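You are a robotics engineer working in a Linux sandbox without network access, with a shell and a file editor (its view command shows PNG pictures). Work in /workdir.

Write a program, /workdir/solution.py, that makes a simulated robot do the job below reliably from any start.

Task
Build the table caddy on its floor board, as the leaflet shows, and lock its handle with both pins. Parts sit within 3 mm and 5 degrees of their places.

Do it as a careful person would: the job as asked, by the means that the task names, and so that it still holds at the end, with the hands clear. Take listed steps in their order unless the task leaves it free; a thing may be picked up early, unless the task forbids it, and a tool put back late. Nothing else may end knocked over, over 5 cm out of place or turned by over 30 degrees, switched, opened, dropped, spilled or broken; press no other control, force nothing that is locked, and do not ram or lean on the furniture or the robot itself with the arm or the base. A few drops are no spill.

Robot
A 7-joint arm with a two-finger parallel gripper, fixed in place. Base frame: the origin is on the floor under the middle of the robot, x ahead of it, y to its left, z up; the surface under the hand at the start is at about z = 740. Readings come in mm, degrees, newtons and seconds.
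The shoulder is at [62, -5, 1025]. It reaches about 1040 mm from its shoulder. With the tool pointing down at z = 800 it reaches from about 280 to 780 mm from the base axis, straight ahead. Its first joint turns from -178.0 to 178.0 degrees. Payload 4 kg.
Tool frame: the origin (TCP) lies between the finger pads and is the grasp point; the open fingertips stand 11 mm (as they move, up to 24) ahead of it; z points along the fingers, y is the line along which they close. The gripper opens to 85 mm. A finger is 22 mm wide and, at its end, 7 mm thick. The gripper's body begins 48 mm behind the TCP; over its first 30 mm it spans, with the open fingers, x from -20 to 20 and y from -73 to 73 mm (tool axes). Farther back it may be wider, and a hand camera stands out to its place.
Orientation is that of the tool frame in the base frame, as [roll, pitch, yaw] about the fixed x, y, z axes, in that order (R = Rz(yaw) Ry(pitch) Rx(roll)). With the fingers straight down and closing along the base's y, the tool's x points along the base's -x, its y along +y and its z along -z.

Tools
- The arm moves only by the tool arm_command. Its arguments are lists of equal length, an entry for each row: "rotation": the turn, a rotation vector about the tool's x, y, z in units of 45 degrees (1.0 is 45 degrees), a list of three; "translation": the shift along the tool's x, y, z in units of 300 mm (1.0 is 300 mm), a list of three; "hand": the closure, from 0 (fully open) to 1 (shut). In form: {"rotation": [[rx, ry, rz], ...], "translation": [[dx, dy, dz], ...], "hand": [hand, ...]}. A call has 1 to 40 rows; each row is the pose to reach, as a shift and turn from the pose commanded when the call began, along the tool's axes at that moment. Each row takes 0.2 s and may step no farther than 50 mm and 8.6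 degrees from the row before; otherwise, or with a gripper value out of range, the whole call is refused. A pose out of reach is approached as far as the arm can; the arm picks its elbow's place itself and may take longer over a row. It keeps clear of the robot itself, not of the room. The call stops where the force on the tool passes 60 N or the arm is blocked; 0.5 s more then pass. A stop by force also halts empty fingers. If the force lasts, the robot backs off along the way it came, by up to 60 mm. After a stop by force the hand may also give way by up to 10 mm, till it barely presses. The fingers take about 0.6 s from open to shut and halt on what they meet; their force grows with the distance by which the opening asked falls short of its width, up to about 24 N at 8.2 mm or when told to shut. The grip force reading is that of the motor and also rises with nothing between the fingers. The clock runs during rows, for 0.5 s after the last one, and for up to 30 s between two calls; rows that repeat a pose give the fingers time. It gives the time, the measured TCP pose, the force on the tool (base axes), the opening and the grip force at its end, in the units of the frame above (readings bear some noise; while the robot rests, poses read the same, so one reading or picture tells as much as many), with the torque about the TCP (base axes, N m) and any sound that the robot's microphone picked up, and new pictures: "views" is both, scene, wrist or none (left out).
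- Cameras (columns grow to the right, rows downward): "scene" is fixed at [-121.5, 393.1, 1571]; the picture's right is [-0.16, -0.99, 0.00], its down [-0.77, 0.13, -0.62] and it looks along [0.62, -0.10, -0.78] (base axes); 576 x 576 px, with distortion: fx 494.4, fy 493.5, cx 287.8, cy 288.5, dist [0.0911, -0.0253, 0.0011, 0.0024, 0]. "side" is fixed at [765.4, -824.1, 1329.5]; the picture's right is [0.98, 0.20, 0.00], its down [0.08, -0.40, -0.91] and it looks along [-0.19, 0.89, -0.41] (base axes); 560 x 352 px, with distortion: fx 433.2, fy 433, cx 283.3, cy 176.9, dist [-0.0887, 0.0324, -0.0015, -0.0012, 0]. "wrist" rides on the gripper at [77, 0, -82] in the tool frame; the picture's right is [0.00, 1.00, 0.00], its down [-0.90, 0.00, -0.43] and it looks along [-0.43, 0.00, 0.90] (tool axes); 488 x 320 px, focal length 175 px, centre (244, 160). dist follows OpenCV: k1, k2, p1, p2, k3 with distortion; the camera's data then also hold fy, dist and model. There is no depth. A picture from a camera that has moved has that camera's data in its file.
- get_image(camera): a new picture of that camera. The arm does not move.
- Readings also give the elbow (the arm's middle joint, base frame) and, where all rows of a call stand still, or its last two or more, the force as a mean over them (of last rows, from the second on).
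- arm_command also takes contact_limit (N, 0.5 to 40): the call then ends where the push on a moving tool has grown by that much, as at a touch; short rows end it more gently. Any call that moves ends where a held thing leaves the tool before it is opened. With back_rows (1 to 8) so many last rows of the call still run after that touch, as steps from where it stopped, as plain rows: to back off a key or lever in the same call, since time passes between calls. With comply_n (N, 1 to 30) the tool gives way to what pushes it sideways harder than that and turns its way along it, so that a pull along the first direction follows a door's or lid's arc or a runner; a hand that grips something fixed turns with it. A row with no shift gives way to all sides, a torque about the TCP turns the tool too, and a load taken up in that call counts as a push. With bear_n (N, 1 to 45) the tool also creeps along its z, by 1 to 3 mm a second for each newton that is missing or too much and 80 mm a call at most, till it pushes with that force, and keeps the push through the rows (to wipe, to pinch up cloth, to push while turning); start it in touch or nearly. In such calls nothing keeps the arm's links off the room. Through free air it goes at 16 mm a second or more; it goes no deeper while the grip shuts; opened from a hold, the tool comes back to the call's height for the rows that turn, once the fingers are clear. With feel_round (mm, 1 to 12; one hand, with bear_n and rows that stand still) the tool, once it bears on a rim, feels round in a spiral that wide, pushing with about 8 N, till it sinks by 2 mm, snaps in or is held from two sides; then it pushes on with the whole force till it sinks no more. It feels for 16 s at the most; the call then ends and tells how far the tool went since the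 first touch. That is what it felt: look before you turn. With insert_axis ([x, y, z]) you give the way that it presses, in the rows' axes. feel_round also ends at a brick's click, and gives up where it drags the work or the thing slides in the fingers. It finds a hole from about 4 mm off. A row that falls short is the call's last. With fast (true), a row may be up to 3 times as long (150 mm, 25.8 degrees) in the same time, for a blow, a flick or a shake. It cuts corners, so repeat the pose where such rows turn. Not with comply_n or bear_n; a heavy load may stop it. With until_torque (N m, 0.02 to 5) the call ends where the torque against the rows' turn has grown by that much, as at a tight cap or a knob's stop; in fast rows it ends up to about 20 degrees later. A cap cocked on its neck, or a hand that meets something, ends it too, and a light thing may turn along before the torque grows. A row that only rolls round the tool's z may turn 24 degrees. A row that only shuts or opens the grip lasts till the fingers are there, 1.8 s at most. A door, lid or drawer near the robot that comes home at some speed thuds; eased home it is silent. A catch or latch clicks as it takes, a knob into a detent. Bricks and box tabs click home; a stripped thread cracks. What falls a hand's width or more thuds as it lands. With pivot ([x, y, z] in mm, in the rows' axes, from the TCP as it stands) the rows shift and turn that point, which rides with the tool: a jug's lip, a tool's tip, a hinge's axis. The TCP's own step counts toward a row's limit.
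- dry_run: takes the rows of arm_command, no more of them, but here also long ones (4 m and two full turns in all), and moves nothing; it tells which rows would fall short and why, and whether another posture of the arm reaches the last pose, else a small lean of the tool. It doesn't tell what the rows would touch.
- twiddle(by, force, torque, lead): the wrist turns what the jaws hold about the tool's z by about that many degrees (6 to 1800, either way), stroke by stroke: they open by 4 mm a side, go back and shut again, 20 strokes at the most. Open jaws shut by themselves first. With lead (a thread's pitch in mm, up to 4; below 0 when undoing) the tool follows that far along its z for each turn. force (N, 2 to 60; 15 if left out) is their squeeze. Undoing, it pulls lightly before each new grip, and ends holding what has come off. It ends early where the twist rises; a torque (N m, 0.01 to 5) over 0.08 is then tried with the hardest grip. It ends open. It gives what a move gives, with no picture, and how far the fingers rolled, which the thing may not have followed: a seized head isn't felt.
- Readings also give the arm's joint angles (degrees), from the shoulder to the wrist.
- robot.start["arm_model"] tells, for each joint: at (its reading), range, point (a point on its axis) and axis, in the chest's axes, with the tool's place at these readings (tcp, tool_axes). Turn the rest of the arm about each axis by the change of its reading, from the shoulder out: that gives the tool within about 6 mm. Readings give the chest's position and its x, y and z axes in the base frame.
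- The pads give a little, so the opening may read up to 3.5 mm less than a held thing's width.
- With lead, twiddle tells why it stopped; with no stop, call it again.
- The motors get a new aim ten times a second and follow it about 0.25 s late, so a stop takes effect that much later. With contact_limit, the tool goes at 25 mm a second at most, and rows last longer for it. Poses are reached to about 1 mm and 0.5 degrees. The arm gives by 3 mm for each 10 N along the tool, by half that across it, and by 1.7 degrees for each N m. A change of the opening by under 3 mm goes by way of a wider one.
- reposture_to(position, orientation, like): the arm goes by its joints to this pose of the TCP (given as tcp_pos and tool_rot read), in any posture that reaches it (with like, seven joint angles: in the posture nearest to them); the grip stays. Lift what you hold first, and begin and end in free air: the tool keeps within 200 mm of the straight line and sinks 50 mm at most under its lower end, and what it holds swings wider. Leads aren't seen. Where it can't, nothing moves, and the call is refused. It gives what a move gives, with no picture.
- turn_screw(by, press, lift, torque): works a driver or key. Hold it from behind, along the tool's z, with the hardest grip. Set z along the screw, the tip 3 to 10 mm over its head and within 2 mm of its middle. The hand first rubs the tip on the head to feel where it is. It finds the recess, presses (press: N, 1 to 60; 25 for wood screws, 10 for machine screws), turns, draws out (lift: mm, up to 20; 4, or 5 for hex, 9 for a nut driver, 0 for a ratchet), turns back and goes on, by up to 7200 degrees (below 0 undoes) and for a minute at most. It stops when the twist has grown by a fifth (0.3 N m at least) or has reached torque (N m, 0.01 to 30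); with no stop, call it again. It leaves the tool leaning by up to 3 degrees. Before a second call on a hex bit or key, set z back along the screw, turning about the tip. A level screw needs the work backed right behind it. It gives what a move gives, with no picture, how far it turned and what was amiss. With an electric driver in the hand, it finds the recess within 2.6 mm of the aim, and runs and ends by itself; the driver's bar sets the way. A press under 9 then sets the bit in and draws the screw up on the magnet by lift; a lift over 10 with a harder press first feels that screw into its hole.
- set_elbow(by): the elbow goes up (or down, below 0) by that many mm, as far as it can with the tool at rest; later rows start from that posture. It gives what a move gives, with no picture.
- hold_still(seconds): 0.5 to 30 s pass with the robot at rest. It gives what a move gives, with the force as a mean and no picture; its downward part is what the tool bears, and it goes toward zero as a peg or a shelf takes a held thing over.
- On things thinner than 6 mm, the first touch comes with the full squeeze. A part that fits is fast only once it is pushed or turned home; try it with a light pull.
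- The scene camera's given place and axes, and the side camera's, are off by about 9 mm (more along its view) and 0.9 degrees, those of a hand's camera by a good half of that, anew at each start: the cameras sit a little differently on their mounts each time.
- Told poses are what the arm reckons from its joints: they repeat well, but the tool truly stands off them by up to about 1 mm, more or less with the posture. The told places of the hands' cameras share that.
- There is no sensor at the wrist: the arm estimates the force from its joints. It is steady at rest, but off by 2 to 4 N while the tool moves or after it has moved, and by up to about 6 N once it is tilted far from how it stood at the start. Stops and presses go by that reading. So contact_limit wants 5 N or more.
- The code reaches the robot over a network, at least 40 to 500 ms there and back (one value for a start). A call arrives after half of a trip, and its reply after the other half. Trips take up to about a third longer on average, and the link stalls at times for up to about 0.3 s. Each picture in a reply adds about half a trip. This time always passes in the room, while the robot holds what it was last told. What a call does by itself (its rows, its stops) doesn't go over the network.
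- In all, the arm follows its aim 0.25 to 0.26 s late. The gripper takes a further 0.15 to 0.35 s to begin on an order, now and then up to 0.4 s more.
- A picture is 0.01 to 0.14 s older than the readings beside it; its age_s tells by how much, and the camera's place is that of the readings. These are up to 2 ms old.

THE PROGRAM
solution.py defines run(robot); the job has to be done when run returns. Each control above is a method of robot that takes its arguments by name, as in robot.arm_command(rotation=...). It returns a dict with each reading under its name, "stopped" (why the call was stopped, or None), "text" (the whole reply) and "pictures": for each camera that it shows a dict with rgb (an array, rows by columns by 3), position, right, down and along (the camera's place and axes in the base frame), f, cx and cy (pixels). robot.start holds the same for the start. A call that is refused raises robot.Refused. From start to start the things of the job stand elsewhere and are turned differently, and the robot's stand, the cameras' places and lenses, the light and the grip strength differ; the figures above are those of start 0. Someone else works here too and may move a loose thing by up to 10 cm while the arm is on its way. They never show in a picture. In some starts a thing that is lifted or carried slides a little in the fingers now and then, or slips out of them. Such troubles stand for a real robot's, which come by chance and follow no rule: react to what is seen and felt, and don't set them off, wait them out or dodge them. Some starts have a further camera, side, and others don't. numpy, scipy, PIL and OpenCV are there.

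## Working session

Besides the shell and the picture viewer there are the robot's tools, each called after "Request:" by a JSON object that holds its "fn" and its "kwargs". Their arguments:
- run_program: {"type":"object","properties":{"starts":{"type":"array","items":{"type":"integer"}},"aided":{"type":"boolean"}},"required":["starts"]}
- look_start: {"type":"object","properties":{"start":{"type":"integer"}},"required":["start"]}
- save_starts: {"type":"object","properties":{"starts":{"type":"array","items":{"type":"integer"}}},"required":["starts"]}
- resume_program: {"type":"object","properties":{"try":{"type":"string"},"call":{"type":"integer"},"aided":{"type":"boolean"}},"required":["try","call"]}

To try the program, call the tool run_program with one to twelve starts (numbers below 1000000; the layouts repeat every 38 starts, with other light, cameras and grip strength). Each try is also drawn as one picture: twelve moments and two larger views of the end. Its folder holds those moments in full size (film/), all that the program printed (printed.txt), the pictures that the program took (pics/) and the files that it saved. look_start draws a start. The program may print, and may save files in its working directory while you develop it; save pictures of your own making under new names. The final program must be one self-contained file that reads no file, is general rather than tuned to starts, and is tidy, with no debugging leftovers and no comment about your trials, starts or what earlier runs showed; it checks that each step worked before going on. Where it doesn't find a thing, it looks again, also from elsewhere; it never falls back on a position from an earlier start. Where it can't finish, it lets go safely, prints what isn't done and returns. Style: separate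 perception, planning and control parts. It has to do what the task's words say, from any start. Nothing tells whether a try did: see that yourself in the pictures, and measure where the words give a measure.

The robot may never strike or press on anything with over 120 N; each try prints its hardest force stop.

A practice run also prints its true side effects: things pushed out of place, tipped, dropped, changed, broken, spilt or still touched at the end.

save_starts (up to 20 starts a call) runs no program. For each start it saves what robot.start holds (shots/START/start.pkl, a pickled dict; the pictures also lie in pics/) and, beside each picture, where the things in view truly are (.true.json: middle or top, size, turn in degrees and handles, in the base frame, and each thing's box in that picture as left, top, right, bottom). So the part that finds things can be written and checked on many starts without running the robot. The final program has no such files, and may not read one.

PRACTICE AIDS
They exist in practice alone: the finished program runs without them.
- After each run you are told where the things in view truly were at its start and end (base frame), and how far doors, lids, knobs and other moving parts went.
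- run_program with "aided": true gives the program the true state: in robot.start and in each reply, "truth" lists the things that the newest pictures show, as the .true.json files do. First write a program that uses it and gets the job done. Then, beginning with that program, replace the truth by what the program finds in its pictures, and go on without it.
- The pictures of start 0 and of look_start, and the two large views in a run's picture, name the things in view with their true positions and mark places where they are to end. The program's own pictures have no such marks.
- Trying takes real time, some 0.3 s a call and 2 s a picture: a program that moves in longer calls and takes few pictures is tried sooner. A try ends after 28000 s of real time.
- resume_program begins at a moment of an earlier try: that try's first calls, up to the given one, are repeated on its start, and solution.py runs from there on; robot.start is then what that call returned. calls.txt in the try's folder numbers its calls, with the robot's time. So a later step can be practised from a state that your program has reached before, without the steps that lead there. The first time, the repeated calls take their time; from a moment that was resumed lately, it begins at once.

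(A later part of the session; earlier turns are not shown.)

View /workdir/runs/044_start620/o211_hold.jpg

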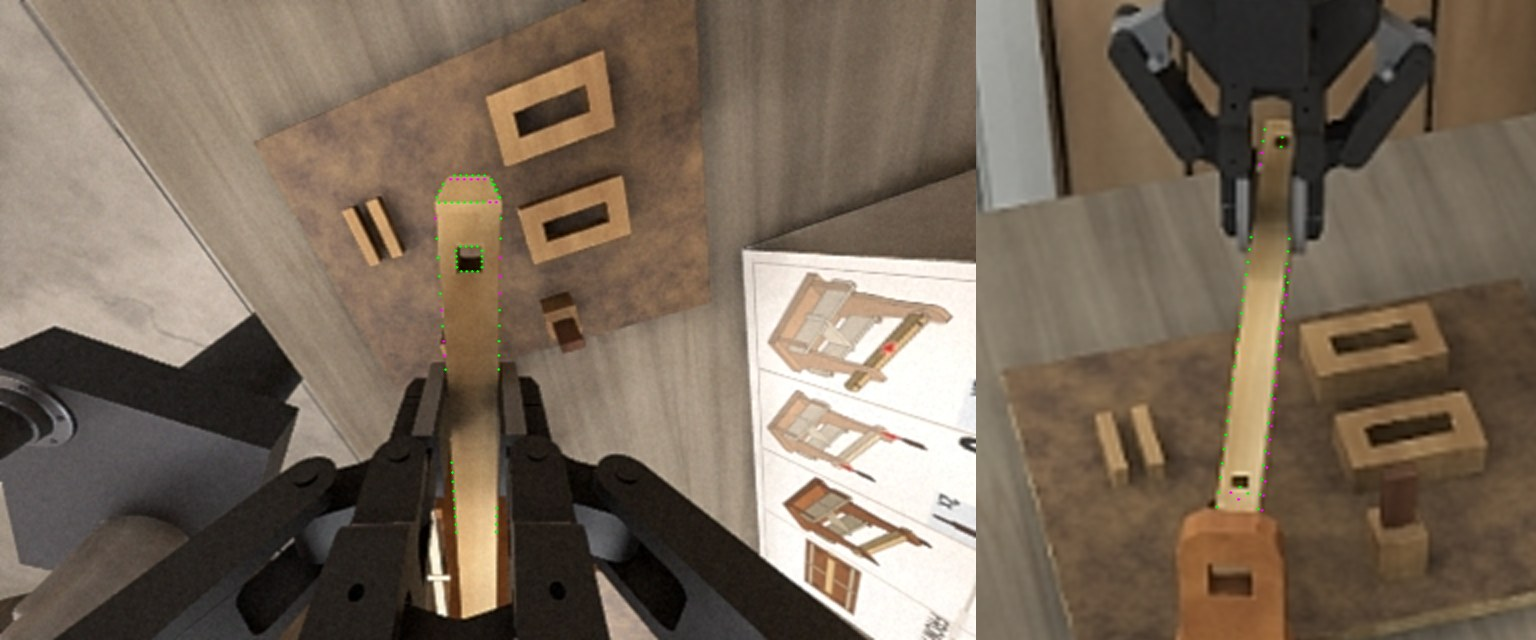

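View /workdir/runs/044_start620/o211_up.jpg

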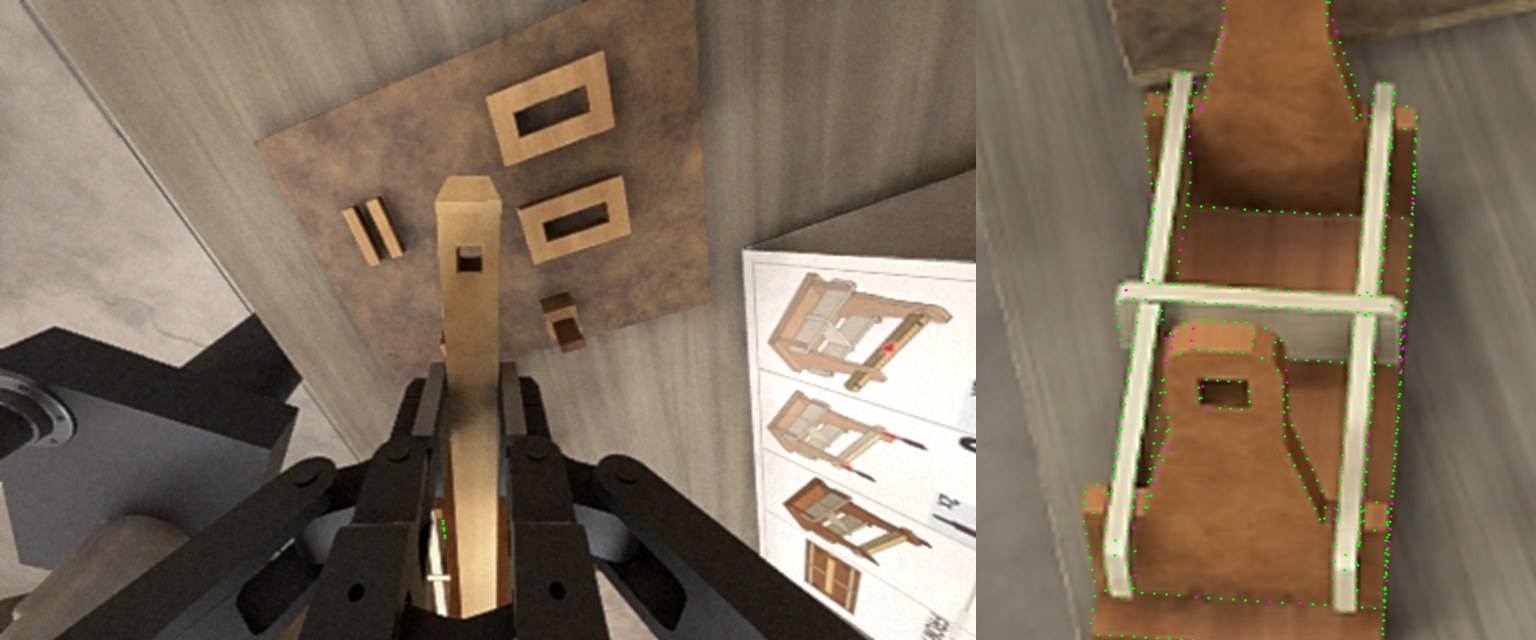

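```bash
cd /workdir && cat src/e_plan.py
```

```text
# ======================================================================================
# Planning
# ======================================================================================

POINTING_DOWN = turn(X * 180)
FINGER_ROOMS = (10.0, 6.0, 3.5, 2.0)     # on each side of a part before the fingers close, the widest that fits
# How a part can stand on a narrow side with nothing round it: its turn about y, and the cost of that risk.
NARROW_STANDS = {END_BOARD: (110.3, 1.0), RAIL: (90, 2.0), DIVIDER: (90, 0.8), BAR: (90, 1.0)}
LEAST_ROOM = 0.35
SAG = 25.0                          # allowed for under a carried part, in case it slides
EMPTY_STEP, LOADED_STEP = 38.0, 28.0     # the longest shift of a row through free air
PALM_ROOM = Boxes.span((-28, 28), (-24, 24), (-70, -40))
CADDY_MARKS = np.array(list(itertools.product(np.linspace(-110, 110, 7), (-56, 56), (0, 50))))


class Reach:
    """What the arm can reach with its elbow up."""

    def __init__(self, start):
        model = start["arm_model"]
        points = np.array(model["point"]) + start["chest position"]
        self.shoulder = np.append(points[0, :2], points[1, 2])
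        self.upper_arm = np.linalg.norm(points[3] - points[1])
        self.forearm = np.linalg.norm(points[5] - points[3])
        self.length = self.upper_arm + self.forearm - 15
        self.hand = np.linalg.norm(np.add(model["tcp"], start["chest position"]) - points[5])

    def joints(self, tools):
        """Places of the wrist and the elbow for an array of tool poses."""
        wrist = tools[:, :3, 3] - self.hand * tools[:, :3, 2]
        length = np.linalg.norm(wrist - self.shoulder, axis=1, keepdims=True)
        outward = (wrist - self.shoulder) / length
        along = (self.upper_arm ** 2 - self.forearm ** 2 + length ** 2) / (2 * length)
        rise = np.sqrt(np.maximum(self.upper_arm ** 2 - along ** 2, 0))
        return wrist, self.shoulder + along * outward + rise * unit(Z - outward * outward[:, 2:])

    def posture(self, tools):
        """For each tool pose, the room left to the arm's limits (mm; a degree counts 3) and the last joint's angle."""
        wrist, elbow = self.joints(tools)
        fingers, forearm, offset = tools[:, :3, 2], unit(wrist - elbow), wrist - self.shoulder
        hinge = unit(np.cross(forearm, fingers))
        bend = np.degrees(np.arccos(np.clip(np.sum(forearm * fingers, axis=1), -1, 1)))
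        twist = np.degrees(np.arccos(np.clip(np.sum(hinge * unit(np.cross(Z, offset)), axis=1), -1, 1)))
        roll = np.degrees(np.arctan2(np.sum(tools[:, :3, 0] * hinge, axis=1),
                                     np.sum(tools[:, :3, 0] * np.cross(fingers, hinge), axis=1)))
        length = np.linalg.norm(offset, axis=1)
        room = np.min([self.length - length, length - 300, 3 * (112 - bend), 3 * (bend - 18),
                       3 * (135 - twist), np.linalg.norm(offset[:, :2], axis=1) - 230], axis=0)
        return room, roll

    def judge(self, tools):
        """The same, with the last joint's limit counted in."""
        room, roll = self.posture(tools)
        return np.minimum(room, 3 * (166 - np.abs(roll))), roll

    def follows(self, start, path, roll=None):
        """Whether the arm can follow a path from a pose at which its last joint stands at `roll`."""
        rooms, rolls = self.posture(np.concatenate([start[None], path]))
        rolls = np.unwrap(rolls, period=360)
        if roll is not None:
            rolls += 360 * round((roll - rolls[0]) / 360)
        return (np.abs(rolls).max() <= max(168, abs(rolls[0]) + 1, abs(rolls[-1]) + 1) and abs(rolls[-1]) <= 180
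                and rooms.min() >= min(-6, rooms[0] - 3, rooms[-1] - 3))

    def forearm_boxes(self, tools):
        return Boxes.join(Boxes.beam(wrist, elbow, Z, 55, 65, 45) for wrist, elbow in zip(*self.joints(tools)))

    def azimuth(self, point):
        return bearing(point[:2] - self.shoulder[:2])

    def polar(self, radius, azimuth, z):
        return np.append(self.shoulder[:2], z) + turn(Z * azimuth) @ X * radius


class Grasp:
    """A pose of the tool in a part's frame, with the part's width there and how poor a hold it is.

    In a rough grasp the pads meet edges, not faces, so the part may turn as they close.
    """

    def __init__(self, shape, tool, width, cost=0.0, rough=False):
        self.tool, self.width, self.cost, self.rough = tool, width, cost, rough
        between = np.linspace(-40, fingertip(width), 30)[:, None, None] * Z + np.array([-14, 0, 14])[:, None] * X
        between = between.reshape(-1, 3)
        deepest = between[shape.boxes.distance_to(apply(tool, between)) < 1.5, 2].min(initial=10)
        self.standoff = max(42.0, fingertip(width) - deepest + 14)    # how far back the fingertips are clear of it

    def holds(self, width):
        """Whether shut fingers that stand this far apart have the part."""
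        return width > 3 if self.rough else abs(width - self.width) < 2.3


# Where a shape can be held: closing axis, width, points between the pads, how far the fingertips pass them, cost.
GRIP_SITES = {
    END_BOARD: [(Y, 12, [(0, 0, 134), (0, 0, 112)], 16, 0.0), (X, 40, [(0, 0, 136)], 13, 0.4)],
    RAIL: [(Y, 8, [(x, 0, 5) for x in (-38, -20, 20, 38)], 13, 0.0),
           (Y, 8, [(x, 0, 9) for x in (-22, 22)], 7, 0.3), (Z, 36, [(x, 0, 0) for x in (-60, -22, 22, 60)], 10, 0.4)],
    DIVIDER: [(Y, 8, [(x, 0, 7) for x in (-22, 0, 22)], 10, 0.0), (Z, 36, [(x, 0, 0) for x in (-20, 0, 20)], 10, 0.4)],
    BAR: [(axis, 16, [(x, 0, 0) for x in (-75, -56, -38, -22, 22, 38, 56, 75)], 10, 0.0) for axis in (Y, Z)],
    PIN: [(X, 15.8, [(0, y, 19) for y in (0, -8.5, 8.5, -11, 11)], 14, 0.0), (X, 15.8, [(0, 0, 23)], 3, 1.5),
          (Y, 7.8, [(0, 0, 19)], 13, 0.3), (Y, 7.8, [(0, 0, 23)], 3, 1.8)],
}


@functools.cache
def grasps_of(shape):
    """All the ways to hold a shape, among them those that keep the fingers off whatever it lies on."""
    volume = shape.boxes.half.prod(1)
    balance = volume @ shape.boxes.centre / volume.sum()
    weight = 8 * volume.sum() * 6e-6
    grasps = []
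    for axis, width, points, depth, site_cost in GRIP_SITES[shape]:
        tip, fingers, palm = fingertip(width), finger_boxes(width + 1), palm_boxes(width)
        pad = np.stack(np.meshgrid(np.arange(-10, 11, 2), [0], tip - np.arange(1, 37, 2)), axis=-1).reshape(-1, 3)
        for point, angle in itertools.product(points, np.arange(0, 360, 7.5 if shape is END_BOARD else 15)):
            approach = turn(axis * angle) @ np.roll(axis, 1)
            deep = pose(point + approach * (depth - tip), np.column_stack([np.cross(axis, approach), axis, approach]))
            tools = [deep]
            for ground in (side * np.roll(axis, step) for step in (1, 2) for side in (1, -1)):
                excess = (apply(deep, fingers.corners()) @ ground).max() - (shape.corners @ ground).max() + 1.2
                if excess > 0 and ground @ approach > -0.01:
                    tools.append(shifted(deep, -excess * ground))
            for tool in tools:
                touching = np.all([shape.boxes.distance_to(apply(tool, pad + side * (width / 2 - 0.4) * Y)) < 0.01
                                   for side in (-1, 1)], axis=0)
                if touching.sum() < 14 or fingers.moved(tool).clearance(shape.boxes) < 0.2:
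                    continue
                contact = apply(tool, pad[touching])
                radius = np.linalg.norm(contact - contact.mean(0), axis=1).mean()
                lever = np.linalg.norm(contact.mean(0) - balance)
                cost = site_cost + 12 / touching.sum() + weight * lever / radius / 25
                for hand in (tool, tool @ flat(0, 0, 0, 180)):
                    if Boxes.join([palm, PALM_ROOM]).moved(hand).clearance(shape.boxes) > 0.5:
                        grasps.append(Grasp(shape, hand, width, cost))
    return grasps


def pinches_of(part):
    """Rough grasps of a loose part, with the fingertips level however it leans."""
    shape, frame = part.shape, part.pose
    skin = np.linspace(shape.edges[:, 0], shape.edges[:, 1], 60).reshape(-1, 3)
    across, grasps = unit(np.cross(Z + 0.01 * X, frame[:3, :3] @ shape.long_axis)), []
    for closing, tilt in itertools.product((across, np.cross(across, Z)), (0, 15, -15, 30, -30, 45, -45)):
        approach = turn(closing * tilt) @ -Z
        axes = inverse(frame) @ pose(part.middle(), np.column_stack([np.cross(closing, approach), closing, approach]))
        points = apply(inverse(axes), skin)
        for site in np.arange(-80, 81, 8):
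            band = points[np.abs(points[:, 0] - site) < 10]
            if len(band) == 0 or abs(band[:, 0].mean() - site) > 7 or not 7 < np.ptp(band[:, 1]) < 64:
                continue
            left, right = band[:, 1].min(), band[:, 1].max()
            contact = max(band[np.abs(band[:, 1] - side) < 0.5, 2].min() for side in (left, right))
            width = round(right - left)
            for depth, yaw in itertools.product((3.5, 6, 11), (0, 180)):
                tool = axes @ flat(site, (left + right) / 2, contact + depth - fingertip(width), yaw)
                if hand_boxes(width + 3).moved(tool).clearance(shape.boxes) > 0.2:
                    grasps.append(Grasp(shape, tool, width, abs(site) / 60 + 6 / depth, rough=True))
    return grasps


def touches_of(part):
    """The ways to lay the shut fingertips on top of a loose part, upright or aslant, as grasps of no width."""
    shape, frame = part.shape, part.pose
    level = flat(*part.middle(), bearing(frame[:3, :3] @ shape.long_axis))
    tips = np.array([(x, y, fingertip(0)) for x in (-8.5, 8.5) for y in (-6.5, 6.5)])
    rotations = [turn(direction * tilt) @ level[:3, :3] @ turn(Z * yaw) @ POINTING_DOWN for yaw in (0, 90, 180, 270)
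                 for tilt in (0, 25) for direction in directions_round(part, 0)[:8 if tilt else 1]]
    touches = []
    for along, across in itertools.product((0, 14, -14, 45, -45), (0, 4, -4, 13, -13)):
        plumb = apply(level, [(along, across, z) for z in np.arange(40, -20, -0.5)])
        inside = plumb[shape.boxes.distance_to(apply(inverse(frame), plumb)) < -1.5]
        for rotation in rotations if len(inside) else []:
            heights = tips @ rotation[2]
            lowest = tips[heights < heights.min() + 0.1].mean(0)
            tool = inverse(frame) @ pose(inside[0] + 2 * Z - rotation @ lowest, rotation)
            if hand_boxes(0).moved(tool).clearance(shape.boxes) > -3:
                touches.append(Grasp(shape, tool, 0, np.hypot(along, across) / 40))
    return touches


def directions_round(part, slope):
    """Along a part, across it and in between, rising by a slope."""
    heading = bearing(part.pose[:3, :3] @ part.shape.long_axis)
    return [unit(turn(Z * (heading + yaw)) @ X + slope * Z) for yaw in (0, 180, 90, 270, 45, 135, 225, 315)]


def outline_of(things):
    """The outline round some things, seen from above. All within it is on the table."""
    return cv2.convexHull(Boxes.join(body.boxes() for body in things).corners()[:, :2].astype(np.float32))


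class Station:
    """A place where a part can rest, and the straight way by which it gets there or leaves.

    `depth` of the way's `run` lies inside a socket. The part starts on it tipped by the rotation vector `lean`.
    """

    def __init__(self, local, parent=None, way_in=-Z, depth=0.0, run=None, cost=0.0, lean=(0, 0, 0)):
        self.local, self.parent, self.cost = local, parent, cost
        self.local_way, self.depth, self.lean = way_in, depth, lean
        self.run = depth + 22 if run is None else run

    @property
    def frame(self):
        return self.parent.pose if self.parent else np.eye(4)

    @property
    def pose(self):
        return self.frame @ self.local

    @property
    def way_in(self):
        return self.frame[:3, :3] @ self.local_way

    def short_of(self, distance):
        tipped = turn(np.multiply(self.lean, np.clip((distance - 6) / 10, 0, 1)))
        return self.frame @ pose(self.local[:3, 3] - distance * tipped @ self.local_way, tipped @ self.local[:3, :3])

    def twins(self, shape):
        return [Station(self.local @ twin, self.parent, self.local_way, self.depth, self.run, self.cost, self.lean)
                for twin in shape.twins]


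def tool_coordinates(tool):
    """Position, swing away from pointing down, and turn about the vertical: six numbers that blend well."""
    axis = np.cross(-Z, tool[:3, 2])
    swing = unit(axis) * np.degrees(np.arctan2(np.linalg.norm(axis), -tool[2, 2]))
    return np.array([*tool[:3, 3], *swing[:2], bearing(turn(-swing) @ tool[:3, 0])])


def tool_poses(coordinates):
    """The tool poses for rows of these six numbers."""
    coordinates = np.asarray(coordinates)
    tools = np.tile(np.eye(4), (len(coordinates), 1, 1))
    tools[:, :3, 3] = coordinates[:, :3]
    tools[:, :3, :3] = turn(coordinates[:, 3:] * (1, 1, 0)) @ turn(coordinates[:, 3:] * Z) @ POINTING_DOWN
    return tools


def smooth_path(waypoints, step, turn_step=7.5):
    """Tool poses, one for each row, through waypoints in tool coordinates, eased at the ends and corners.

    `step` is the longest shift of a row: one number, or one for each leg.
    """
    waypoints = np.array(waypoints)
    legs = np.diff(waypoints, axis=0)
    rows = np.maximum(np.linalg.norm(legs[:, :3], axis=1) / step,
                      (np.linalg.norm(legs[:, 3:5], axis=1) + np.abs(legs[:, 5])) / turn_step)
    stamps = np.append(0, np.cumsum(rows + 1e-6))
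    times = np.linspace(0, stamps[-1], int(np.ceil(stamps[-1])) + 1)
    samples = np.column_stack([np.interp(times, stamps, column) for column in waypoints.T])
    padded = np.vstack([samples[:1], samples, samples[-1:], samples[-1:]])
    return tool_poses((padded[:-2] + padded[1:-1] + padded[2:]) / 3)


def keeps_clear(boxes, sag, start, path, obstacles, margin):
    """Whether boxes that ride on the tool, `sag` lower, pass the obstacles. The margin shrinks toward the ends."""
    def clearance(tool):
        return boxes.moved(shifted(tool, -sag * Z)).clearance(obstacles, margin + 2)

    ends = [(end, clearance(end) - 1.5) for end in (start, path[-1])]
    for tool in path[np.argsort(np.abs(np.arange(len(path)) - len(path) / 2))]:
        needed = min(margin, *(room + (margin + 2) * np.linalg.norm((tool - end)[:3, 3] * (0.006, 0.006, 0.001))
                               for end, room in ends))
        if clearance(tool) < needed:
            return False
    return True


class Planner:
    """Chooses grasps, resting places and paths that the arm reaches and that touch nothing."""

    def __init__(self, scene, reach, eye):
        self.scene, self.reach, self.eye = scene, reach, eye    # `eye` is the scene camera's place
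        self.failures = []          # tool poses at which a move has gone wrong
        self.laid_down = set()      # parts whose last move was from a pinch to a free spot

    def fixtures(self):
        """The table and, once the leaflet is found, that and the furniture round it."""
< truncated lines 280-337 >
...ro((margin > -5) & (tilt < 93) & (failed < 3))[0]:
            room = self.hand_room(way @ holds[i], grasps[i].width, obstacles)
            if room > LEAST_ROOM:
                room = min(room, self.opening(tools[i], grasps[i], obstacles)[1])
            if room > LEAST_ROOM and self.reach.forearm_boxes(np.array([tools[i], away[i]])).clearance(obstacles) > 15:
                blind = obstacles.hide((away[i] @ HAND_CAMERA)[:3, 3], station.pose[None, :3, 3] + Z)[0]
                costs[i] = extra[i] + 0.15 * (3 - room) + 4 * max(0, 1 - room) + 0.4 * blind
                if station.parent is self.scene.floor:
                    costs[i] += self.blindness(away[i], grasps[i].width)
        return costs

    def cheapest(self, part, grasps, so_far, stations):
        """The best (cost, grasp, station), given what each grasp has cost so far."""
        usable = np.nonzero(np.isfinite(so_far))[0]
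        best = (np.inf, None, None)
        for station in stations if len(usable) else []:
            costs = so_far[usable] + self.costs(part, station, [grasps[i] for i in usable])
            if costs.min() < best[0]:
                best = (costs.min(), grasps[usable[costs.argmin()]], station)
        return best

    def source_of(self, part):
        """Where a part rests now, with the way by which it comes free."""
        if part.parent is None:
            return self.way_out(part)
        if part.shape is BAR:
            return Station(part.pose, run=0)
        return Station(part.pose, depth=SEAT_DEPTH[part.shape] if self.scene.floor in part.lineage() else
                       max(HOLDER_DEPTH[part.shape], STAND_DEPTH))

    def free_ways(self, part, ways):
        """The stations of a loose part for those of some ways (length, direction) on which nothing would catch it."""
        frame = shifted(part.pose, (min(self.scene.sunk(part), 3) + 0.7) * Z)    # it may be measured a little too deep
        boxes, obstacles = part.shape.boxes.moved(frame), self.obstacles(part)
        allowed = min(boxes.clearance(obstacles), 0) - 1.5
        for run, way in ways:
            steps = [way * length for length in np.arange(4, run, 4)]
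            steps += [way * run + rise * Z for rise in range(0, 40, 4)]
            if Boxes.join(boxes.moved(pose(step)) for step in steps).clearance(obstacles, 2) > allowed:
                yield Station(frame, way_in=-way, run=run)

    def way_out(self, part):
        """A loose part's station: it is lifted straight, or first drawn out from under whatever would catch it."""
        ways = [(22.0, Z), *itertools.product((15.0, 30.0, 50.0, 80.0), directions_round(part, 0.2))]
        return next(self.free_ways(part, ways), Station(shifted(part.pose, 2 * Z)))

    def way_to_drag(self, part):
        """For a loose part with no room for the fingers round it: where to touch it, and which way to drag it."""
        things = [body for body in self.scene.things() if body is not part]
        standing = Boxes.join(body.boxes().subset(slice(body.shape.wood == "board", None)) for body in things)
        outline = outline_of(things)
        ways = itertools.product((30.0, 55.0), directions_round(part, 0.0 if is_level(part.pose) else 0.35))
        stations = list(self.free_ways(part, ways))
        for station in stations:
            points = apply(station.short_of(station.run), part.shape.corners)
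            outside = max(0.0, -cv2.pointPolygonTest(outline, tuple(points.mean(0)[:2]), True))
            station.cost = (station.run / 4 + outside / 2 - np.minimum(standing.distance_to(points), 40).mean()) / 6
        touches = touches_of(part)
        return self.cheapest(part, touches, np.array([touch.cost for touch in touches]),
                             sorted(stations, key=lambda station: station.cost)[:6])[1:]

    def taking(self, part, grasps=None):
        """The grasps of a part, all exact ones unless given, and what it costs to take it with each."""
        grasps = grasps or grasps_of(part.shape)
        return grasps, np.array([grasp.cost for grasp in grasps]) + self.costs(part, self.source_of(part), grasps)

    def next_move(self, parts, goals, grasp=None):
        """The (part, grasp, station) that fills the hardest of the goals, or else leads toward one by way of a rest.

        A goal is a list of stations that serve alike; `grasp` is given for a part that is in the hand already.
        Returns None if there is no such move.
        """
        askew = [part for part in parts if part.shape is PIN and part.parent is None and not is_level(part.pose)]
        if askew:       # too small for its lean to be measured well, so it is laid flat first
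            _, pinch, station = self.into_the_open(askew[0])
            if pinch:
                return askew[0], pinch, station
        ways = [(part, [grasp], np.zeros(1)) if grasp else (part, *self.taking(part)) for part in parts]
        goals = [[twin for station in goal for twin in station.twins(parts[0].shape)] for goal in goals]
        table = [[(*self.cheapest(*way, goal), way[0]) for way in ways] for goal in goals]
        pairings = [[row[i] for row, i in zip(table, order)] for order in itertools.permutations(range(len(ways)))]
        pairing = min(pairings, key=lambda moves: sum(min(move[0], 50) for move in moves))

        def options():
            yield sorted(pairing, key=lambda move: -move[0])
            yield sorted(sum(table, []), key=lambda move: move[0])
            yield ((*self.by_way_of_rest(*way, sum(goals, [])), way[0]) for way in ways)
            yield ((*self.into_the_open(part), part) for part in parts if part.parent is None)

        return next(((part, grasp, station) for moves in options() for _, grasp, station, part in moves if grasp), None)

    def into_the_open(self, part):
        """The best way to pinch an awkwardly lying part and bring it to a free spot.

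        If that has been done and has not helped, the part is set down aslant, so that it comes to lie on its face.
        """
        rotation = part.pose[:3, :3]
        hinge = unit((rotation @ part.shape.long_axis + 0.01 * rotation[:, 0]) * (1, 1, 0))
        rotations = [turn(hinge * lean) @ rotation for lean in ((30, -30) if part in self.laid_down else (0,))]
        return self.cheapest(part, *self.taking(part, pinches_of(part)), self.open_places(part, rotations))

    def by_way_of_rest(self, part, grasps, so_far, goals):
        """The best first move to a resting place from which one or two more grasps bring a part to a goal."""
        rests, every = self.rests(part), grasps_of(part.shape)
        if not rests:
            return np.inf, None, None
        holding = np.array([grasp.cost for grasp in every]) + 3
        at_rest = np.array([self.costs(part, rest, every) for rest in rests])
        finish = holding + np.min([self.costs(part, goal, every) for goal in goals], axis=0)
        once = (at_rest + finish).min(1)
        twice = (at_rest + holding + (at_rest + once[:, None]).min(0)).min(1)
        for rest, onward in zip(rests, np.minimum(once, twice)):
            rest.cost += onward
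        return self.cheapest(part, grasps, so_far, [rest for rest in rests if np.isfinite(rest.cost)])

    def free_spots(self, part, count):
        """Places on the table, among the things on it, that have most room around them."""
        things = [body for body in self.scene.things() if body is not part]
        outline = outline_of(things)
        grid = np.array([self.reach.polar(radius, azimuth, TABLE_Z + 5) for radius in range(380, 640, 30)
                         for azimuth in range(-90, 135, 3)])
        grid = grid[[cv2.pointPolygonTest(outline, tuple(spot[:2]), True) > 15 for spot in grid]]
        lying = Boxes.join(body.boxes() for body in things)
        standing = Boxes.join(body.boxes() for body in things if body.shape.wood != "board")
        room, ground = lying.distance_to(grid), np.full(len(grid), TABLE_Z)
        for kit in self.scene.kits.values():
            inside = (kit.shape.high[:2] - np.abs(apply(inverse(kit.pose), grid)[:, :2])).min(1)
            holders = Boxes.join([standing, kit.boxes().subset(slice(1, None))])
            on_board = np.minimum(inside + 15, holders.distance_to(grid + 9 * Z))
            room, ground = np.where(inside > 15, on_board, room), np.where(inside > 15, kit.pose[2, 3], ground)
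        merit = np.minimum(room, 60) + 0.3 * np.minimum(standing.distance_to(grid + 60 * Z), 200)
        spots = []
        for _ in range(count):
            best = merit.argmax()
            spots.append((grid[best, :2], ground[best]))
            merit[np.linalg.norm(grid - grid[best], axis=1) < 110] = -np.inf
        return spots

    def open_places(self, part, rotations, cost=0.0):
        """Stations at free spots for a part that is turned in one of these ways, and then about the vertical."""
        others = Boxes.join(body.boxes() for body in self.scene.things() if body is not part)
        frames = [resting_pose(part.shape, turn(Z * yaw) @ rotation, ground, spot)
                  for spot, ground in self.free_spots(part, 3) for rotation in rotations for yaw in range(0, 360, 45)]
        return [Station(frame, cost=cost) for frame in frames
                if part.shape.boxes.moved(shifted(frame, 6 * Z)).clearance(others) > 5]

    def rests(self, part):
        """Places where a part can be put down to take it in another grasp."""
        shape = part.shape
        rotations = [rotation @ twin[:3, :3] for rotation in resting_turns(shape)[:2] for twin in shape.twins]
        by_upper_face = {tuple(np.round(rotation[2]) + 0): rotation for rotation in rotations}
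        stations = self.open_places(part, list(by_upper_face.values()))
        if shape in NARROW_STANDS:
            angle, risk = NARROW_STANDS[shape]
            stations += self.open_places(part, [turn(Y * angle), turn(Y * -angle)], risk)
        for kit, local, depth in self.scene.holders(shape):
            if self.scene.vacant(kit.pose @ local, part):
                stations += Station(local, kit, depth=depth, cost=0.3 + 0.3 * (depth < 15)).twins(shape)
        return stations

    def display(self, tool, width, part):
        """A tool pose a little over this one, turned so that the scene camera sees the held part from the side."""
        inward = unit((self.reach.shoulder - tool[:3, 3]) * (1, 1, 0))
        tools = np.array([pose(tool[:3, 3] + 70 * Z + way * inward, turn(Z * yaw) @ tool[:3, :3])
                          for way in (0, 60) for yaw in range(-90, 91, 15)])
        corners, merits = apply(self.scene.in_hand(part), part.shape.corners), []
        for shown in tools:
            facing = abs(shown[:3, 1] @ unit(self.eye - shown[:3, 3]))
            in_sight = np.mean(~self.robot_boxes(shown, width).hide(self.eye, apply(shown, corners)))
            merits.append(facing * in_sight - gap(shown, tool)[1] / 900 - (self.arm_room(shown) < 30))
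        return tools[np.argmax(merits)]

    def route(self, start, goal, width, part=None, roll=None):
        """A free path between two tool poses, with `part` in the hand if given; None if there is none.

        Wide margins go before plain ways.
        """
        obstacles, movers = self.obstacles(part), [(hand_boxes(width), 0.0)]
        if part:
            movers += [(part.shape.boxes.moved(self.scene.in_hand(part)), sag) for sag in (0.0, SAG)]

        @functools.cache
        def paths(winding):
            first, last, found = tool_coordinates(start), tool_coordinates(goal), []
            for waypoints in self.winding_ways(first, last) if winding else self.plain_ways(first, last, bool(part)):
                lengths = np.linalg.norm(np.diff(waypoints[:, :3], axis=0), axis=1)
                found.append(smooth_path(waypoints, np.clip(lengths / 4, 10, LOADED_STEP if part else EMPTY_STEP)))
            return [path for path in found if self.reach.follows(start, path, roll)]

        at_start = self.reach.forearm_boxes(start[None]).clearance(obstacles) - 1
        for (margin, count), winding in itertools.product(((20, 3), (6, 2), (0, 2)), (False, True)):
            for path in paths(winding):
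                clear = (keeps_clear(boxes, sag, start, path, obstacles, margin) for boxes, sag in movers[:count])
                forearm = self.reach.forearm_boxes(path[::2]).clearance(obstacles)
                if forearm > (margin / 2 if margin else min(at_start, 0)) and all(clear):
                    return path
        return None

    def corner(self, end, height, inward):
        """A waypoint over the end of a path; where the arm lacks room, the hand points outward to make up for it."""
        outward = unit(end[:2] - self.reach.shoulder[:2])
        choices = [np.r_[end[:2] - inward * outward, height, end[3:5] + lean * outward[::-1] * (1, -1), end[5]]
                   for lean in (0, 8, 16, 24, 32)]
        tools, fixtures = tool_poses(choices), self.fixtures()
        spare = self.reach.length - np.linalg.norm(self.reach.joints(tools)[0] - self.reach.shoulder, axis=1)
        fits = (length > 12 and self.reach.forearm_boxes(tool[None]).clearance(fixtures) > 12
                for tool, length in zip(tools, spare))
        return next(itertools.compress(choices, fits), choices[0])

    def plain_ways(self, first, last, loaded):
        """Waypoints between two tool poses: straight, or lifted and drawn in toward the robot; the lowest first.

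        A loaded hand goes rather up than toward the table's edge.
        """
        detours = [(0, 0), *itertools.product((25, 50, 80, 110, 140, 180, 220, 270, 320), (0, 50, 120))]
        for lift, inward in sorted(detours, key=lambda detour: detour[0] + (3.0 if loaded else 1.2) * detour[1]):
            height = max(min(first[2], last[2]) + lift, first[2], last[2])
            waypoints = np.array([first, *(self.corner(end, height, inward) for end in (first, last) if lift), last])
            for extra in (0, -360, 360):
                waypoints[len(waypoints) // 2:, 5] = first[5] + wrap(last[5] - first[5]) + extra
                yield waypoints

    def winding_ways(self, first, last):
        """Waypoints scattered about the straight way, the shortest way first."""
        random, ways = np.random.default_rng(0), []
        for extra in random.choice((0, 0, -360, 360), 600):
            last[5] = first[5] + wrap(last[5] - first[5]) + extra
            shares = np.sort(random.uniform(-0.3, 1.3, (2, 3)).clip(0, 1), axis=0)[:, [0, 0, 0, 1, 1, 2]]
            scatter = random.normal(size=(2, 6)) * (80, 80, 0, 6, 6, 0) * random.uniform(0.3, 1.5)
            vias = first + shares * (last - first) + scatter
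            vias[:, 2] += random.uniform(0, 200) + random.uniform(0, 40, 2)
            if self.reach.posture(tool_poses(vias))[0].min() > 0:
                ways.append(np.array([first, *vias, last]))
        return sorted(ways, key=lambda way: np.linalg.norm(np.diff(way, axis=0), axis=1).sum())[:200]
```

```bash
cd /workdir && cat src/b_fit.py; cat dev.py
```

```text
# ======================================================================================
# Perception
# ======================================================================================

class Body:
    """A thing in the room. Its pose is kept relative to the thing that it sits in, if any."""

    def __init__(self, name, shape, local=None, parent=None):
        self.name, self.shape, self.parent = name, shape, parent
        self.local = np.eye(4) if local is None else local
        self.anchor = self.local        # where it was set down; its play in a socket is reckoned from there

    @property
    def pose(self):
        return self.parent.pose @ self.local if self.parent else self.local

    def put(self, frame, parent=None):
        self.parent = parent
        self.local = self.anchor = inverse(parent.pose) @ frame if parent else frame

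    def boxes(self):
        return self.shape.boxes.moved(self.pose)

    def middle(self):
        return apply(self.pose, self.shape.middle)

    def lineage(self):
        return [self] + (self.parent.lineage() if self.parent else [])


class View:
    """A picture with its camera. `mount` is a Body whose pose corrects the camera's told place."""

    def __init__(self, name, picture, mount, robot_boxes):
        self.name, self.mount, self.robot_boxes = name, mount, robot_boxes
        self.rgb = np.asarray(picture["rgb"])
        self.image = self.rgb.astype(np.float32)
        axes = np.column_stack([picture["right"], picture["down"], picture["along"]])
        self.told = pose(picture["position"], Rotation.from_matrix(axes).as_matrix())
        self.focal = np.array([picture["f"], picture.get("fy") or picture["f"]], float)
        self.centre = np.array([picture["cx"], picture["cy"]], float) - 0.5    # told from the first pixel's corner
        self.distortion = np.array(picture["dist"], float) if picture.get("dist") is not None else np.zeros(5)
        self.size = np.array(self.rgb.shape[1::-1])
        self.slack = Body("slack", None)

    @property
    def pose(self):
        return self.told @ self.mount.local @ self.slack.local

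    def project(self, points):
        """Pixel places (far outside for what is behind or beside the camera) and camera coordinates."""
        local = apply(inverse(self.pose), points)
        plane = local[..., :2] / np.maximum(local[..., 2:], 1.0)
        x, y = plane[..., 0], plane[..., 1]
        k1, k2, p1, p2, k3 = self.distortion
        r2 = x * x + y * y
        scale = 1 + r2 * (k1 + r2 * (k2 + r2 * k3))
        bent = np.stack([x * scale + 2 * p1 * x * y + p2 * (r2 + 2 * x * x),
                         y * scale + p1 * (r2 + 2 * y * y) + 2 * p2 * x * y], axis=-1)
        outside = (local[..., 2] < 15) | (r2 > 1.4 * np.sum((self.size / 2 / self.focal) ** 2))
        return np.where(outside[..., None], -1e4, bent * self.focal + self.centre), local

    def shows(self, pixels, margin=3):
        return np.all((pixels >= margin) & (pixels <= self.size - 1 - margin), axis=-1)

    def sees(self, points, solids):
        """Which points lie in the picture with nothing in front of them."""
        seen = self.shows(self.project(points)[0])
        seen[seen] = ~Boxes.join([solids, self.robot_boxes]).hide(self.pose[:3, 3], points[seen])
        return seen


def lookup(image, pixels):
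    """Bilinear values of an image at an (n, m, 2) array of pixel places."""
    pixels = pixels.astype(np.float32)
    blocks = [cv2.remap(image, pixels[i:i + 30000], None, cv2.INTER_LINEAR, borderMode=cv2.BORDER_REPLICATE)
              for i in range(0, len(pixels), 30000)]
    return np.concatenate(blocks)


class EdgeSamples:
    """Points on the edges of some bodies that a view should show."""

    def __init__(self, view, bodies, solids, spacing=3.0):
        self.view, self.bodies = view, bodies
        eye = view.pose[:3, 3]
        columns = []
        for index, body in enumerate(bodies):
            edges = body.shape.edges
            local_eye = apply(inverse(body.pose), eye)
            middles = edges[:, :2].mean(1)
            facing = np.einsum("eki,ei->ek", edges[:, 2:], unit(local_eye - middles))
            along = edges[:, 1] - edges[:, 0]
            sight = middles - local_eye
            breadth = np.linalg.norm(np.cross(along, unit(sight)), axis=1)
            pixels = view.focal[0] * breadth / np.linalg.norm(sight, axis=1)
            counts = np.where((facing.max(1) > 0) & (pixels > 2.5), np.clip(pixels / spacing, 1, 70), 0).astype(int)
            edge = np.repeat(np.arange(len(edges)), counts)
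            rank = np.arange(len(edge)) - np.repeat(np.cumsum(counts) - counts, counts)
            inset = np.minimum(0.8 / pixels[edge], 0.3)
            share = inset + (1 - 2 * inset) * (rank + 0.5) / counts[edge]
            points = edges[edge, 0] + share[:, None] * along[edge]
            lifted = apply(body.pose, points + 0.15 * unit(edges[edge, 2] + edges[edge, 3]))
            keep = view.sees(lifted, solids) if len(edge) else np.zeros(0, bool)
            columns.append((np.full(keep.sum(), index), edge[keep] + 1000 * index, points[keep],
                            unit(along[edge[keep]]), facing[edge[keep]].min(1) < 0.03))
        self.owner, self.edge, self.points, self.directions, self.outline = (np.concatenate(c) for c in zip(*columns))
        self.count = len(self.owner)
        if self.count:
            self.place()
            crowding = self.nearest_parallel()
            self.blur = np.minimum(crowding, 3.5 - crowding).clip(0)
            _, edge, members = np.unique(self.edge, return_inverse=True, return_counts=True)
            self.shared_variance = members[edge] * (0.12 + 0.45 * self.blur) ** 2    # one edge's samples err alike

    def place(self):
        frames = np.array([body.pose for body in self.bodies])[self.owner]
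        self.world = np.einsum("nij,nj->ni", frames[:, :3, :3], self.points) + frames[:, :3, 3]
        self.pixels, self.local = self.view.project(self.world)
        ahead = self.view.project(self.world + 0.2 * np.einsum("nij,nj->ni", frames[:, :3, :3], self.directions))[0]
        self.tangent = unit(ahead - self.pixels)
        self.normal = self.tangent[:, ::-1] * (-1, 1)

    def nearest_parallel(self):
        """Pixels from each sample to the next edge beside it; close edges blur into one."""
        pairs = cKDTree(self.pixels).query_pairs(5.0, output_type="ndarray")
        i, j = np.concatenate([pairs, pairs[:, ::-1]]).T
        offset = self.pixels[j] - self.pixels[i]
        beside = ((self.edge[i] != self.edge[j]) & (np.abs(np.sum(self.tangent[i] * self.tangent[j], axis=1)) > 0.9)
                  & (np.abs(np.sum(offset * self.tangent[i], axis=1)) < 2.2))
        distance = np.full(self.count, 9.0)
        np.minimum.at(distance, i[beside], np.abs(np.sum(offset * self.normal[i], axis=1))[beside])
        return distance

    def profile(self, reach):
        """Places along each sample's normal, half a pixel apart, with the picture's slope and contrast there."""
        self.place()
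        steps = np.arange(-np.ceil(reach) - 2, np.ceil(reach) + 2.01, 0.5)
        line = self.pixels[:, None] + steps[:, None] * self.normal[:, None]
        colours = sum(lookup(self.view.image, line + shift * self.tangent[:, None]) for shift in (-1, 0, 1)) / 3
        slope = np.linalg.norm(colours[:, 3:] - colours[:, :-3], axis=2)
        level = (colours[:, 1:-2].mean(2) + colours[:, 2:-1].mean(2)) / 2
        return (steps[3:] + steps[:-3]) / 2, slope, slope / (level + 40)

    def measure(self, reach):
        """Offset along the normal to the likeliest edge in the picture, and that edge's contrast."""
        places, slope, contrast = self.profile(reach)
        places, middle, contrast = places[1:-1], slope[:, 1:-1], contrast[:, 1:-1]
        peak = (middle >= slope[:, :-2]) & (middle > slope[:, 2:]) & (np.abs(places) <= reach + 0.25)
        merit = np.where(peak, np.minimum(contrast, 0.35) * np.exp(-0.8 * (places / reach) ** 2), 0)
        best, rows = merit.argmax(1), np.arange(self.count)
        left, top, right = (slope[rows, best + k] for k in range(3))
        offset = places[best] + 0.25 * (right - left) / np.maximum(2 * top - left - right, 1e-6)
        return offset, np.where(merit[rows, best] > 0, contrast[rows, best], 0.0)

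    def jacobian(self, unknowns):
        """Pixels along each sample's normal for each mm and degree that the unknown bodies and cameras move."""
        x, y, z = self.local.T
        scaled = self.normal * self.view.focal / z[:, None]
        pull = np.column_stack([scaled, -(scaled[:, 0] * x + scaled[:, 1] * y) / z]) @ self.view.pose[:3, :3].T
        movers = [(mover, mover.pose, 1, self.owner == i)
                  for i, body in enumerate(self.bodies) for mover in body.lineage()]
        movers += [(mover, self.view.pose, -1, slice(None)) for mover in (self.view.mount, self.view.slack)]
        rows = np.zeros((self.count, len(unknowns), 6))
        for mover, frame, sign, which in movers:
            if mover in unknowns:
                moment = np.cross(self.world[which] - frame[:3, 3], pull[which]) * np.radians(1)
                axes = frame[:3, :3]
                rows[which, unknowns.index(mover)] = sign * np.hstack([pull[which] @ axes, moment @ axes])
        return rows.reshape(self.count, -1)


def spread(shift, angle):
    """Standard deviations of a pose along and about its own three axes."""
    return np.concatenate([np.broadcast_to(shift, 3), np.broadcast_to(angle, 3)]).astype(float)


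def solids_of(bodies):
    return Boxes.join(body.boxes() for body in bodies).grown(-0.05)


def visible_edges(views, bodies, everything):
    solids = solids_of(everything)
    return [samples for samples in (EdgeSamples(view, bodies, solids) for view in views) if samples.count]


def move_by(unknowns, step):
    for body, change in zip(unknowns, step.reshape(-1, 6)):
        body.local = body.local @ pose(change[:3], turn(change[3:]))


def search_edges(views, tracked, everything, freedom):
    """Tries thousands of moves of the bodies in `freedom` (Body: spread) and makes the one that hits most edges."""
    unknowns, deviation = list(freedom), np.concatenate(list(freedom.values()))
    samples = visible_edges(views, tracked, everything)
    if not samples:
        return
    random, reach = np.random.default_rng(0), 40
    rows = np.concatenate([s.jacobian(unknowns) for s in samples]) * deviation
    strength = np.concatenate([np.minimum(s.profile(reach)[2] / 0.2, 1) * (0.5 + 0.5 * s.outline[:, None])
                               for s in samples])
    chosen = random.permutation(np.nonzero(np.linalg.norm(rows, axis=1) > 0.5)[0])[:500]
    if len(chosen) < 6:
        return
    rows, strength = rows[chosen], strength[chosen].astype(np.float32)
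    trials = np.vstack([np.zeros(len(deviation)), 1.3 * random.normal(size=(4000, len(deviation)))])
    for pixels in (5.0, 3.0, 2.0, 1.2, 0.7, 0.4):
        blurred = cv2.GaussianBlur(strength, (41, 1), max(pixels, 1.0))
        columns = np.clip(np.round(2 * trials @ rows.T + strength.shape[1] // 2).astype(int), 0, strength.shape[1] - 1)
        merit = blurred[np.arange(len(rows)), columns].mean(1) - 0.003 * np.sum(trials ** 2, axis=1)
        best = trials[np.argsort(-merit)[:40]]
        shape = np.linalg.inv(rows.T @ rows / len(rows) / (0.6 * pixels) ** 2 + 6 * np.eye(len(deviation)))
        noise = random.normal(size=(1600, len(deviation))) @ np.linalg.cholesky(shape).T
        trials = np.vstack([best, np.repeat(best, 40, axis=0) + noise])
    move_by(unknowns, best[0] * deviation)


def fit_edges(views, tracked, everything, freedom, search=False, reaches=(3, 2, 1.3)):
    """Moves the bodies and cameras in `freedom` (Body: spread) till the tracked edges lie on those in the pictures.

    Returns the remaining standard deviations of each of them.
    """
    unknowns = list(freedom)
    prior = [body.local.copy() for body in unknowns]
    stiffness = np.concatenate(list(freedom.values())) ** -2.0
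    normal_matrix = np.diag(stiffness)
    if search:
        search_edges(views, tracked, everything, freedom)
    for reach in reaches:
        samples = visible_edges(views, tracked, everything)
        for _ in range(2 if samples else 0):
            offsets, contrast = np.concatenate([s.measure(reach) for s in samples], axis=1)
            rows = np.concatenate([s.jacobian(unknowns) for s in samples])
            variance = (0.15 + 0.02 / np.maximum(contrast, 1e-3)) ** 2
            variance += np.concatenate([s.shared_variance for s in samples])
            changes = [inverse(start) @ body.local for start, body in zip(prior, unknowns)]
            drift = np.concatenate([np.r_[c[:3, 3], turn_vector(c[:3, :3])] for c in changes])
            step = np.zeros(len(stiffness))
            for width in (1.0, 0.5, 0.3, 0.3):
                weights = (contrast > 0.04) / variance / (1 + ((offsets - rows @ step) / (width * reach)) ** 2) ** 2
                normal_matrix = rows.T @ (rows * weights[:, None]) + np.diag(stiffness)
                step = np.linalg.solve(normal_matrix, rows.T @ (weights * offsets) - stiffness * drift)
            move_by(unknowns, step)
    return dict(zip(unknowns, np.sqrt(np.diag(np.linalg.inv(normal_matrix))).reshape(-1, 6)))


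def edge_mask(view, bodies):
    """1 where an edge of these bodies runs through the picture, else 0."""
    mask = np.zeros(view.rgb.shape[:2], np.float32)
    for samples in visible_edges([view], bodies, bodies) if bodies else []:
        strokes = samples.pixels[:, None] + np.array([[-1.5], [1.5]]) * samples.tangent[:, None]
        cv2.polylines(mask, np.round(strokes).astype(np.int32), False, 1)
    return cv2.GaussianBlur(mask, (3, 3), 0)


def edge_support(views, bodies, everything, masks=None):
    """The share of these bodies' outlines that the pictures confirm, and how many points were tried.

    `masks` gives, for each view, the edges that other things account for; these prove nothing.
    """
    found = tried = 0
    for samples in visible_edges(views, bodies, everything):
        offset, contrast = samples.measure(1.5)
        telling = samples.outline & (lookup(masks[samples.view], samples.pixels[None])[0] < 0.3 if masks else True)
        found += np.sum((np.clip(contrast / 0.08, 0, 1) * (np.abs(offset) < 0.8 + 0.5 * samples.blur))[telling])
        tried += np.sum(telling)
    return found / max(tried, 1), tried


import glob,pickle,sys,time
exec(''.join(open(f).read() for f in sorted(glob.glob('/workdir/src/[a-z]_*.py'))))
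from tl import start,truth
from sheet import sheet
np.set_printoptions(suppress=True,precision=2,linewidth=170)
CAM_IN_TOOL=None
def tool_of(r): return pose(r['tcp_pos'],Rotation.from_euler('xyz',r['tool_rot'],degrees=True).as_matrix())
def overlay(view,bodies,everything=None,s=3,crop=None,meas=False):
    im=cv2.resize(view.rgb,None,fx=s,fy=s,interpolation=cv2.INTER_CUBIC)
    S=EdgeSamples(view,bodies,solids_of(everything or bodies))
    if S.count:
        off,con=S.measure(1.5)
        for p,o,c in zip(S.pixels,off,con):
            q=(p+0.5)*s-0.5
            cv2.circle(im,(int(round(q[0]*16)),int(round(q[1]*16))),10,(0,255,0) if abs(o)<0.6 and c>0.04 else (255,0,255),-1,cv2.LINE_AA,4)
        if crop=='auto':
            lo=np.maximum(S.pixels.min(0)-12,0).astype(int); hi=(S.pixels.max(0)+12).astype(int); crop=(lo[0],lo[1],hi[0],hi[1])
    if crop is not None and crop!='auto': im=im[crop[1]*s:crop[3]*s,crop[0]*s:crop[2]*s]
    return im
def p6(T): return np.r_[T[:3,3],turn_vector(T[:3,:3])]
def true_bodies(i):
    t=truth(i); B={}
    f=t['caddy floor'][0]; B['floor']=Body('floor',FLOOR,flat(*f['centre'][:2],756,f['yaw']))
    e=t['end board']; d=t['short divider'][0]; mid=np.mean([x['centre'] for x in e],0); 
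    for yaw in (d['yaw'],d['yaw']+180):
        K=flat(*d['centre'][:2],749,yaw)@flat(30,85,0)
        if np.linalg.norm(apply(K,(-27.5,45,0))[:2]-mid[:2])<30: B['end kit']=Body('end kit',END_KIT,K)
    r=t['side rail']; mid=np.mean([x['centre'] for x in r],0); yaw=wrap(2*(r[0]['yaw']-90+45))/2-45
    B['rail kit']=Body('rail kit',RAIL_KIT,flat(*mid[:2],749,yaw)@flat(-44,0,0))
    for n,(sh,k,loc) in PARTS.items(): B[n]=Body(n,sh,loc.copy(),B[k])
    if 'handle bar' in t:
        b=t['handle bar'][0]; B['bar']=Body('bar',BAR,flat(*b['centre'],b['yaw']))
    return B

def load(path):
    """returns scene, views, dump"""
    d=pickle.load(open(path,'rb')); st=d['state']
    hand=Body('hand',None); sc=Scene({'pictures':st['mounts']},hand); sc.usual={k:tuple(v) for k,v in st['usual'].items()}
    B={b.name:b for b in [sc.hand,sc.grip,sc.floor,sc.leaflet,*sc.kits.values(),*sc.parts.values()]}
    for n,(loc,par,pl) in st['bodies'].items():
        B[n].local=loc.copy(); B[n].parent=B[par] if par else None
        if pl: sc.placed.add(B[n])
        B[n].anchor=st.get('anchors',{}).get(n,B[n].local)
    for n,m in st['mounts'].items(): sc.mounts[n].local=m.copy()
    views=[]
    for v in d['views']:
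        T=v['told']
        pic=dict(rgb=cv2.imdecode(v['png'],1),right=T[:3,0],down=T[:3,1],along=T[:3,2],position=T[:3,3],f=v['focal'][0],fy=v['focal'][1],cx=v['centre'][0]+0.5,cy=v['centre'][1]+0.5,dist=v['dist'])
        views.append(View(v['name'],pic,sc.mounts[v['name']],Boxes(*v['boxes'])))
    sc.B=B
    for v in views:
        if len(sc.usual[v.name])==2: sc.usual[v.name]+=(usual_colour(v)[2],)
    return sc,views,d
def rectify(view,frame,z,xr,yr,s=6):
    xs=np.arange(xr[0],xr[1],1/s); ys=np.arange(yr[1],yr[0],-1/s)
    g=np.stack(np.meshgrid(xs,ys),-1); P=apply(frame,np.dstack([g,np.full(g.shape[:2],z)]))
    px=view.project(P)[0].astype(np.float32)
    return cv2.remap(view.rgb,px,None,cv2.INTER_CUBIC)
```

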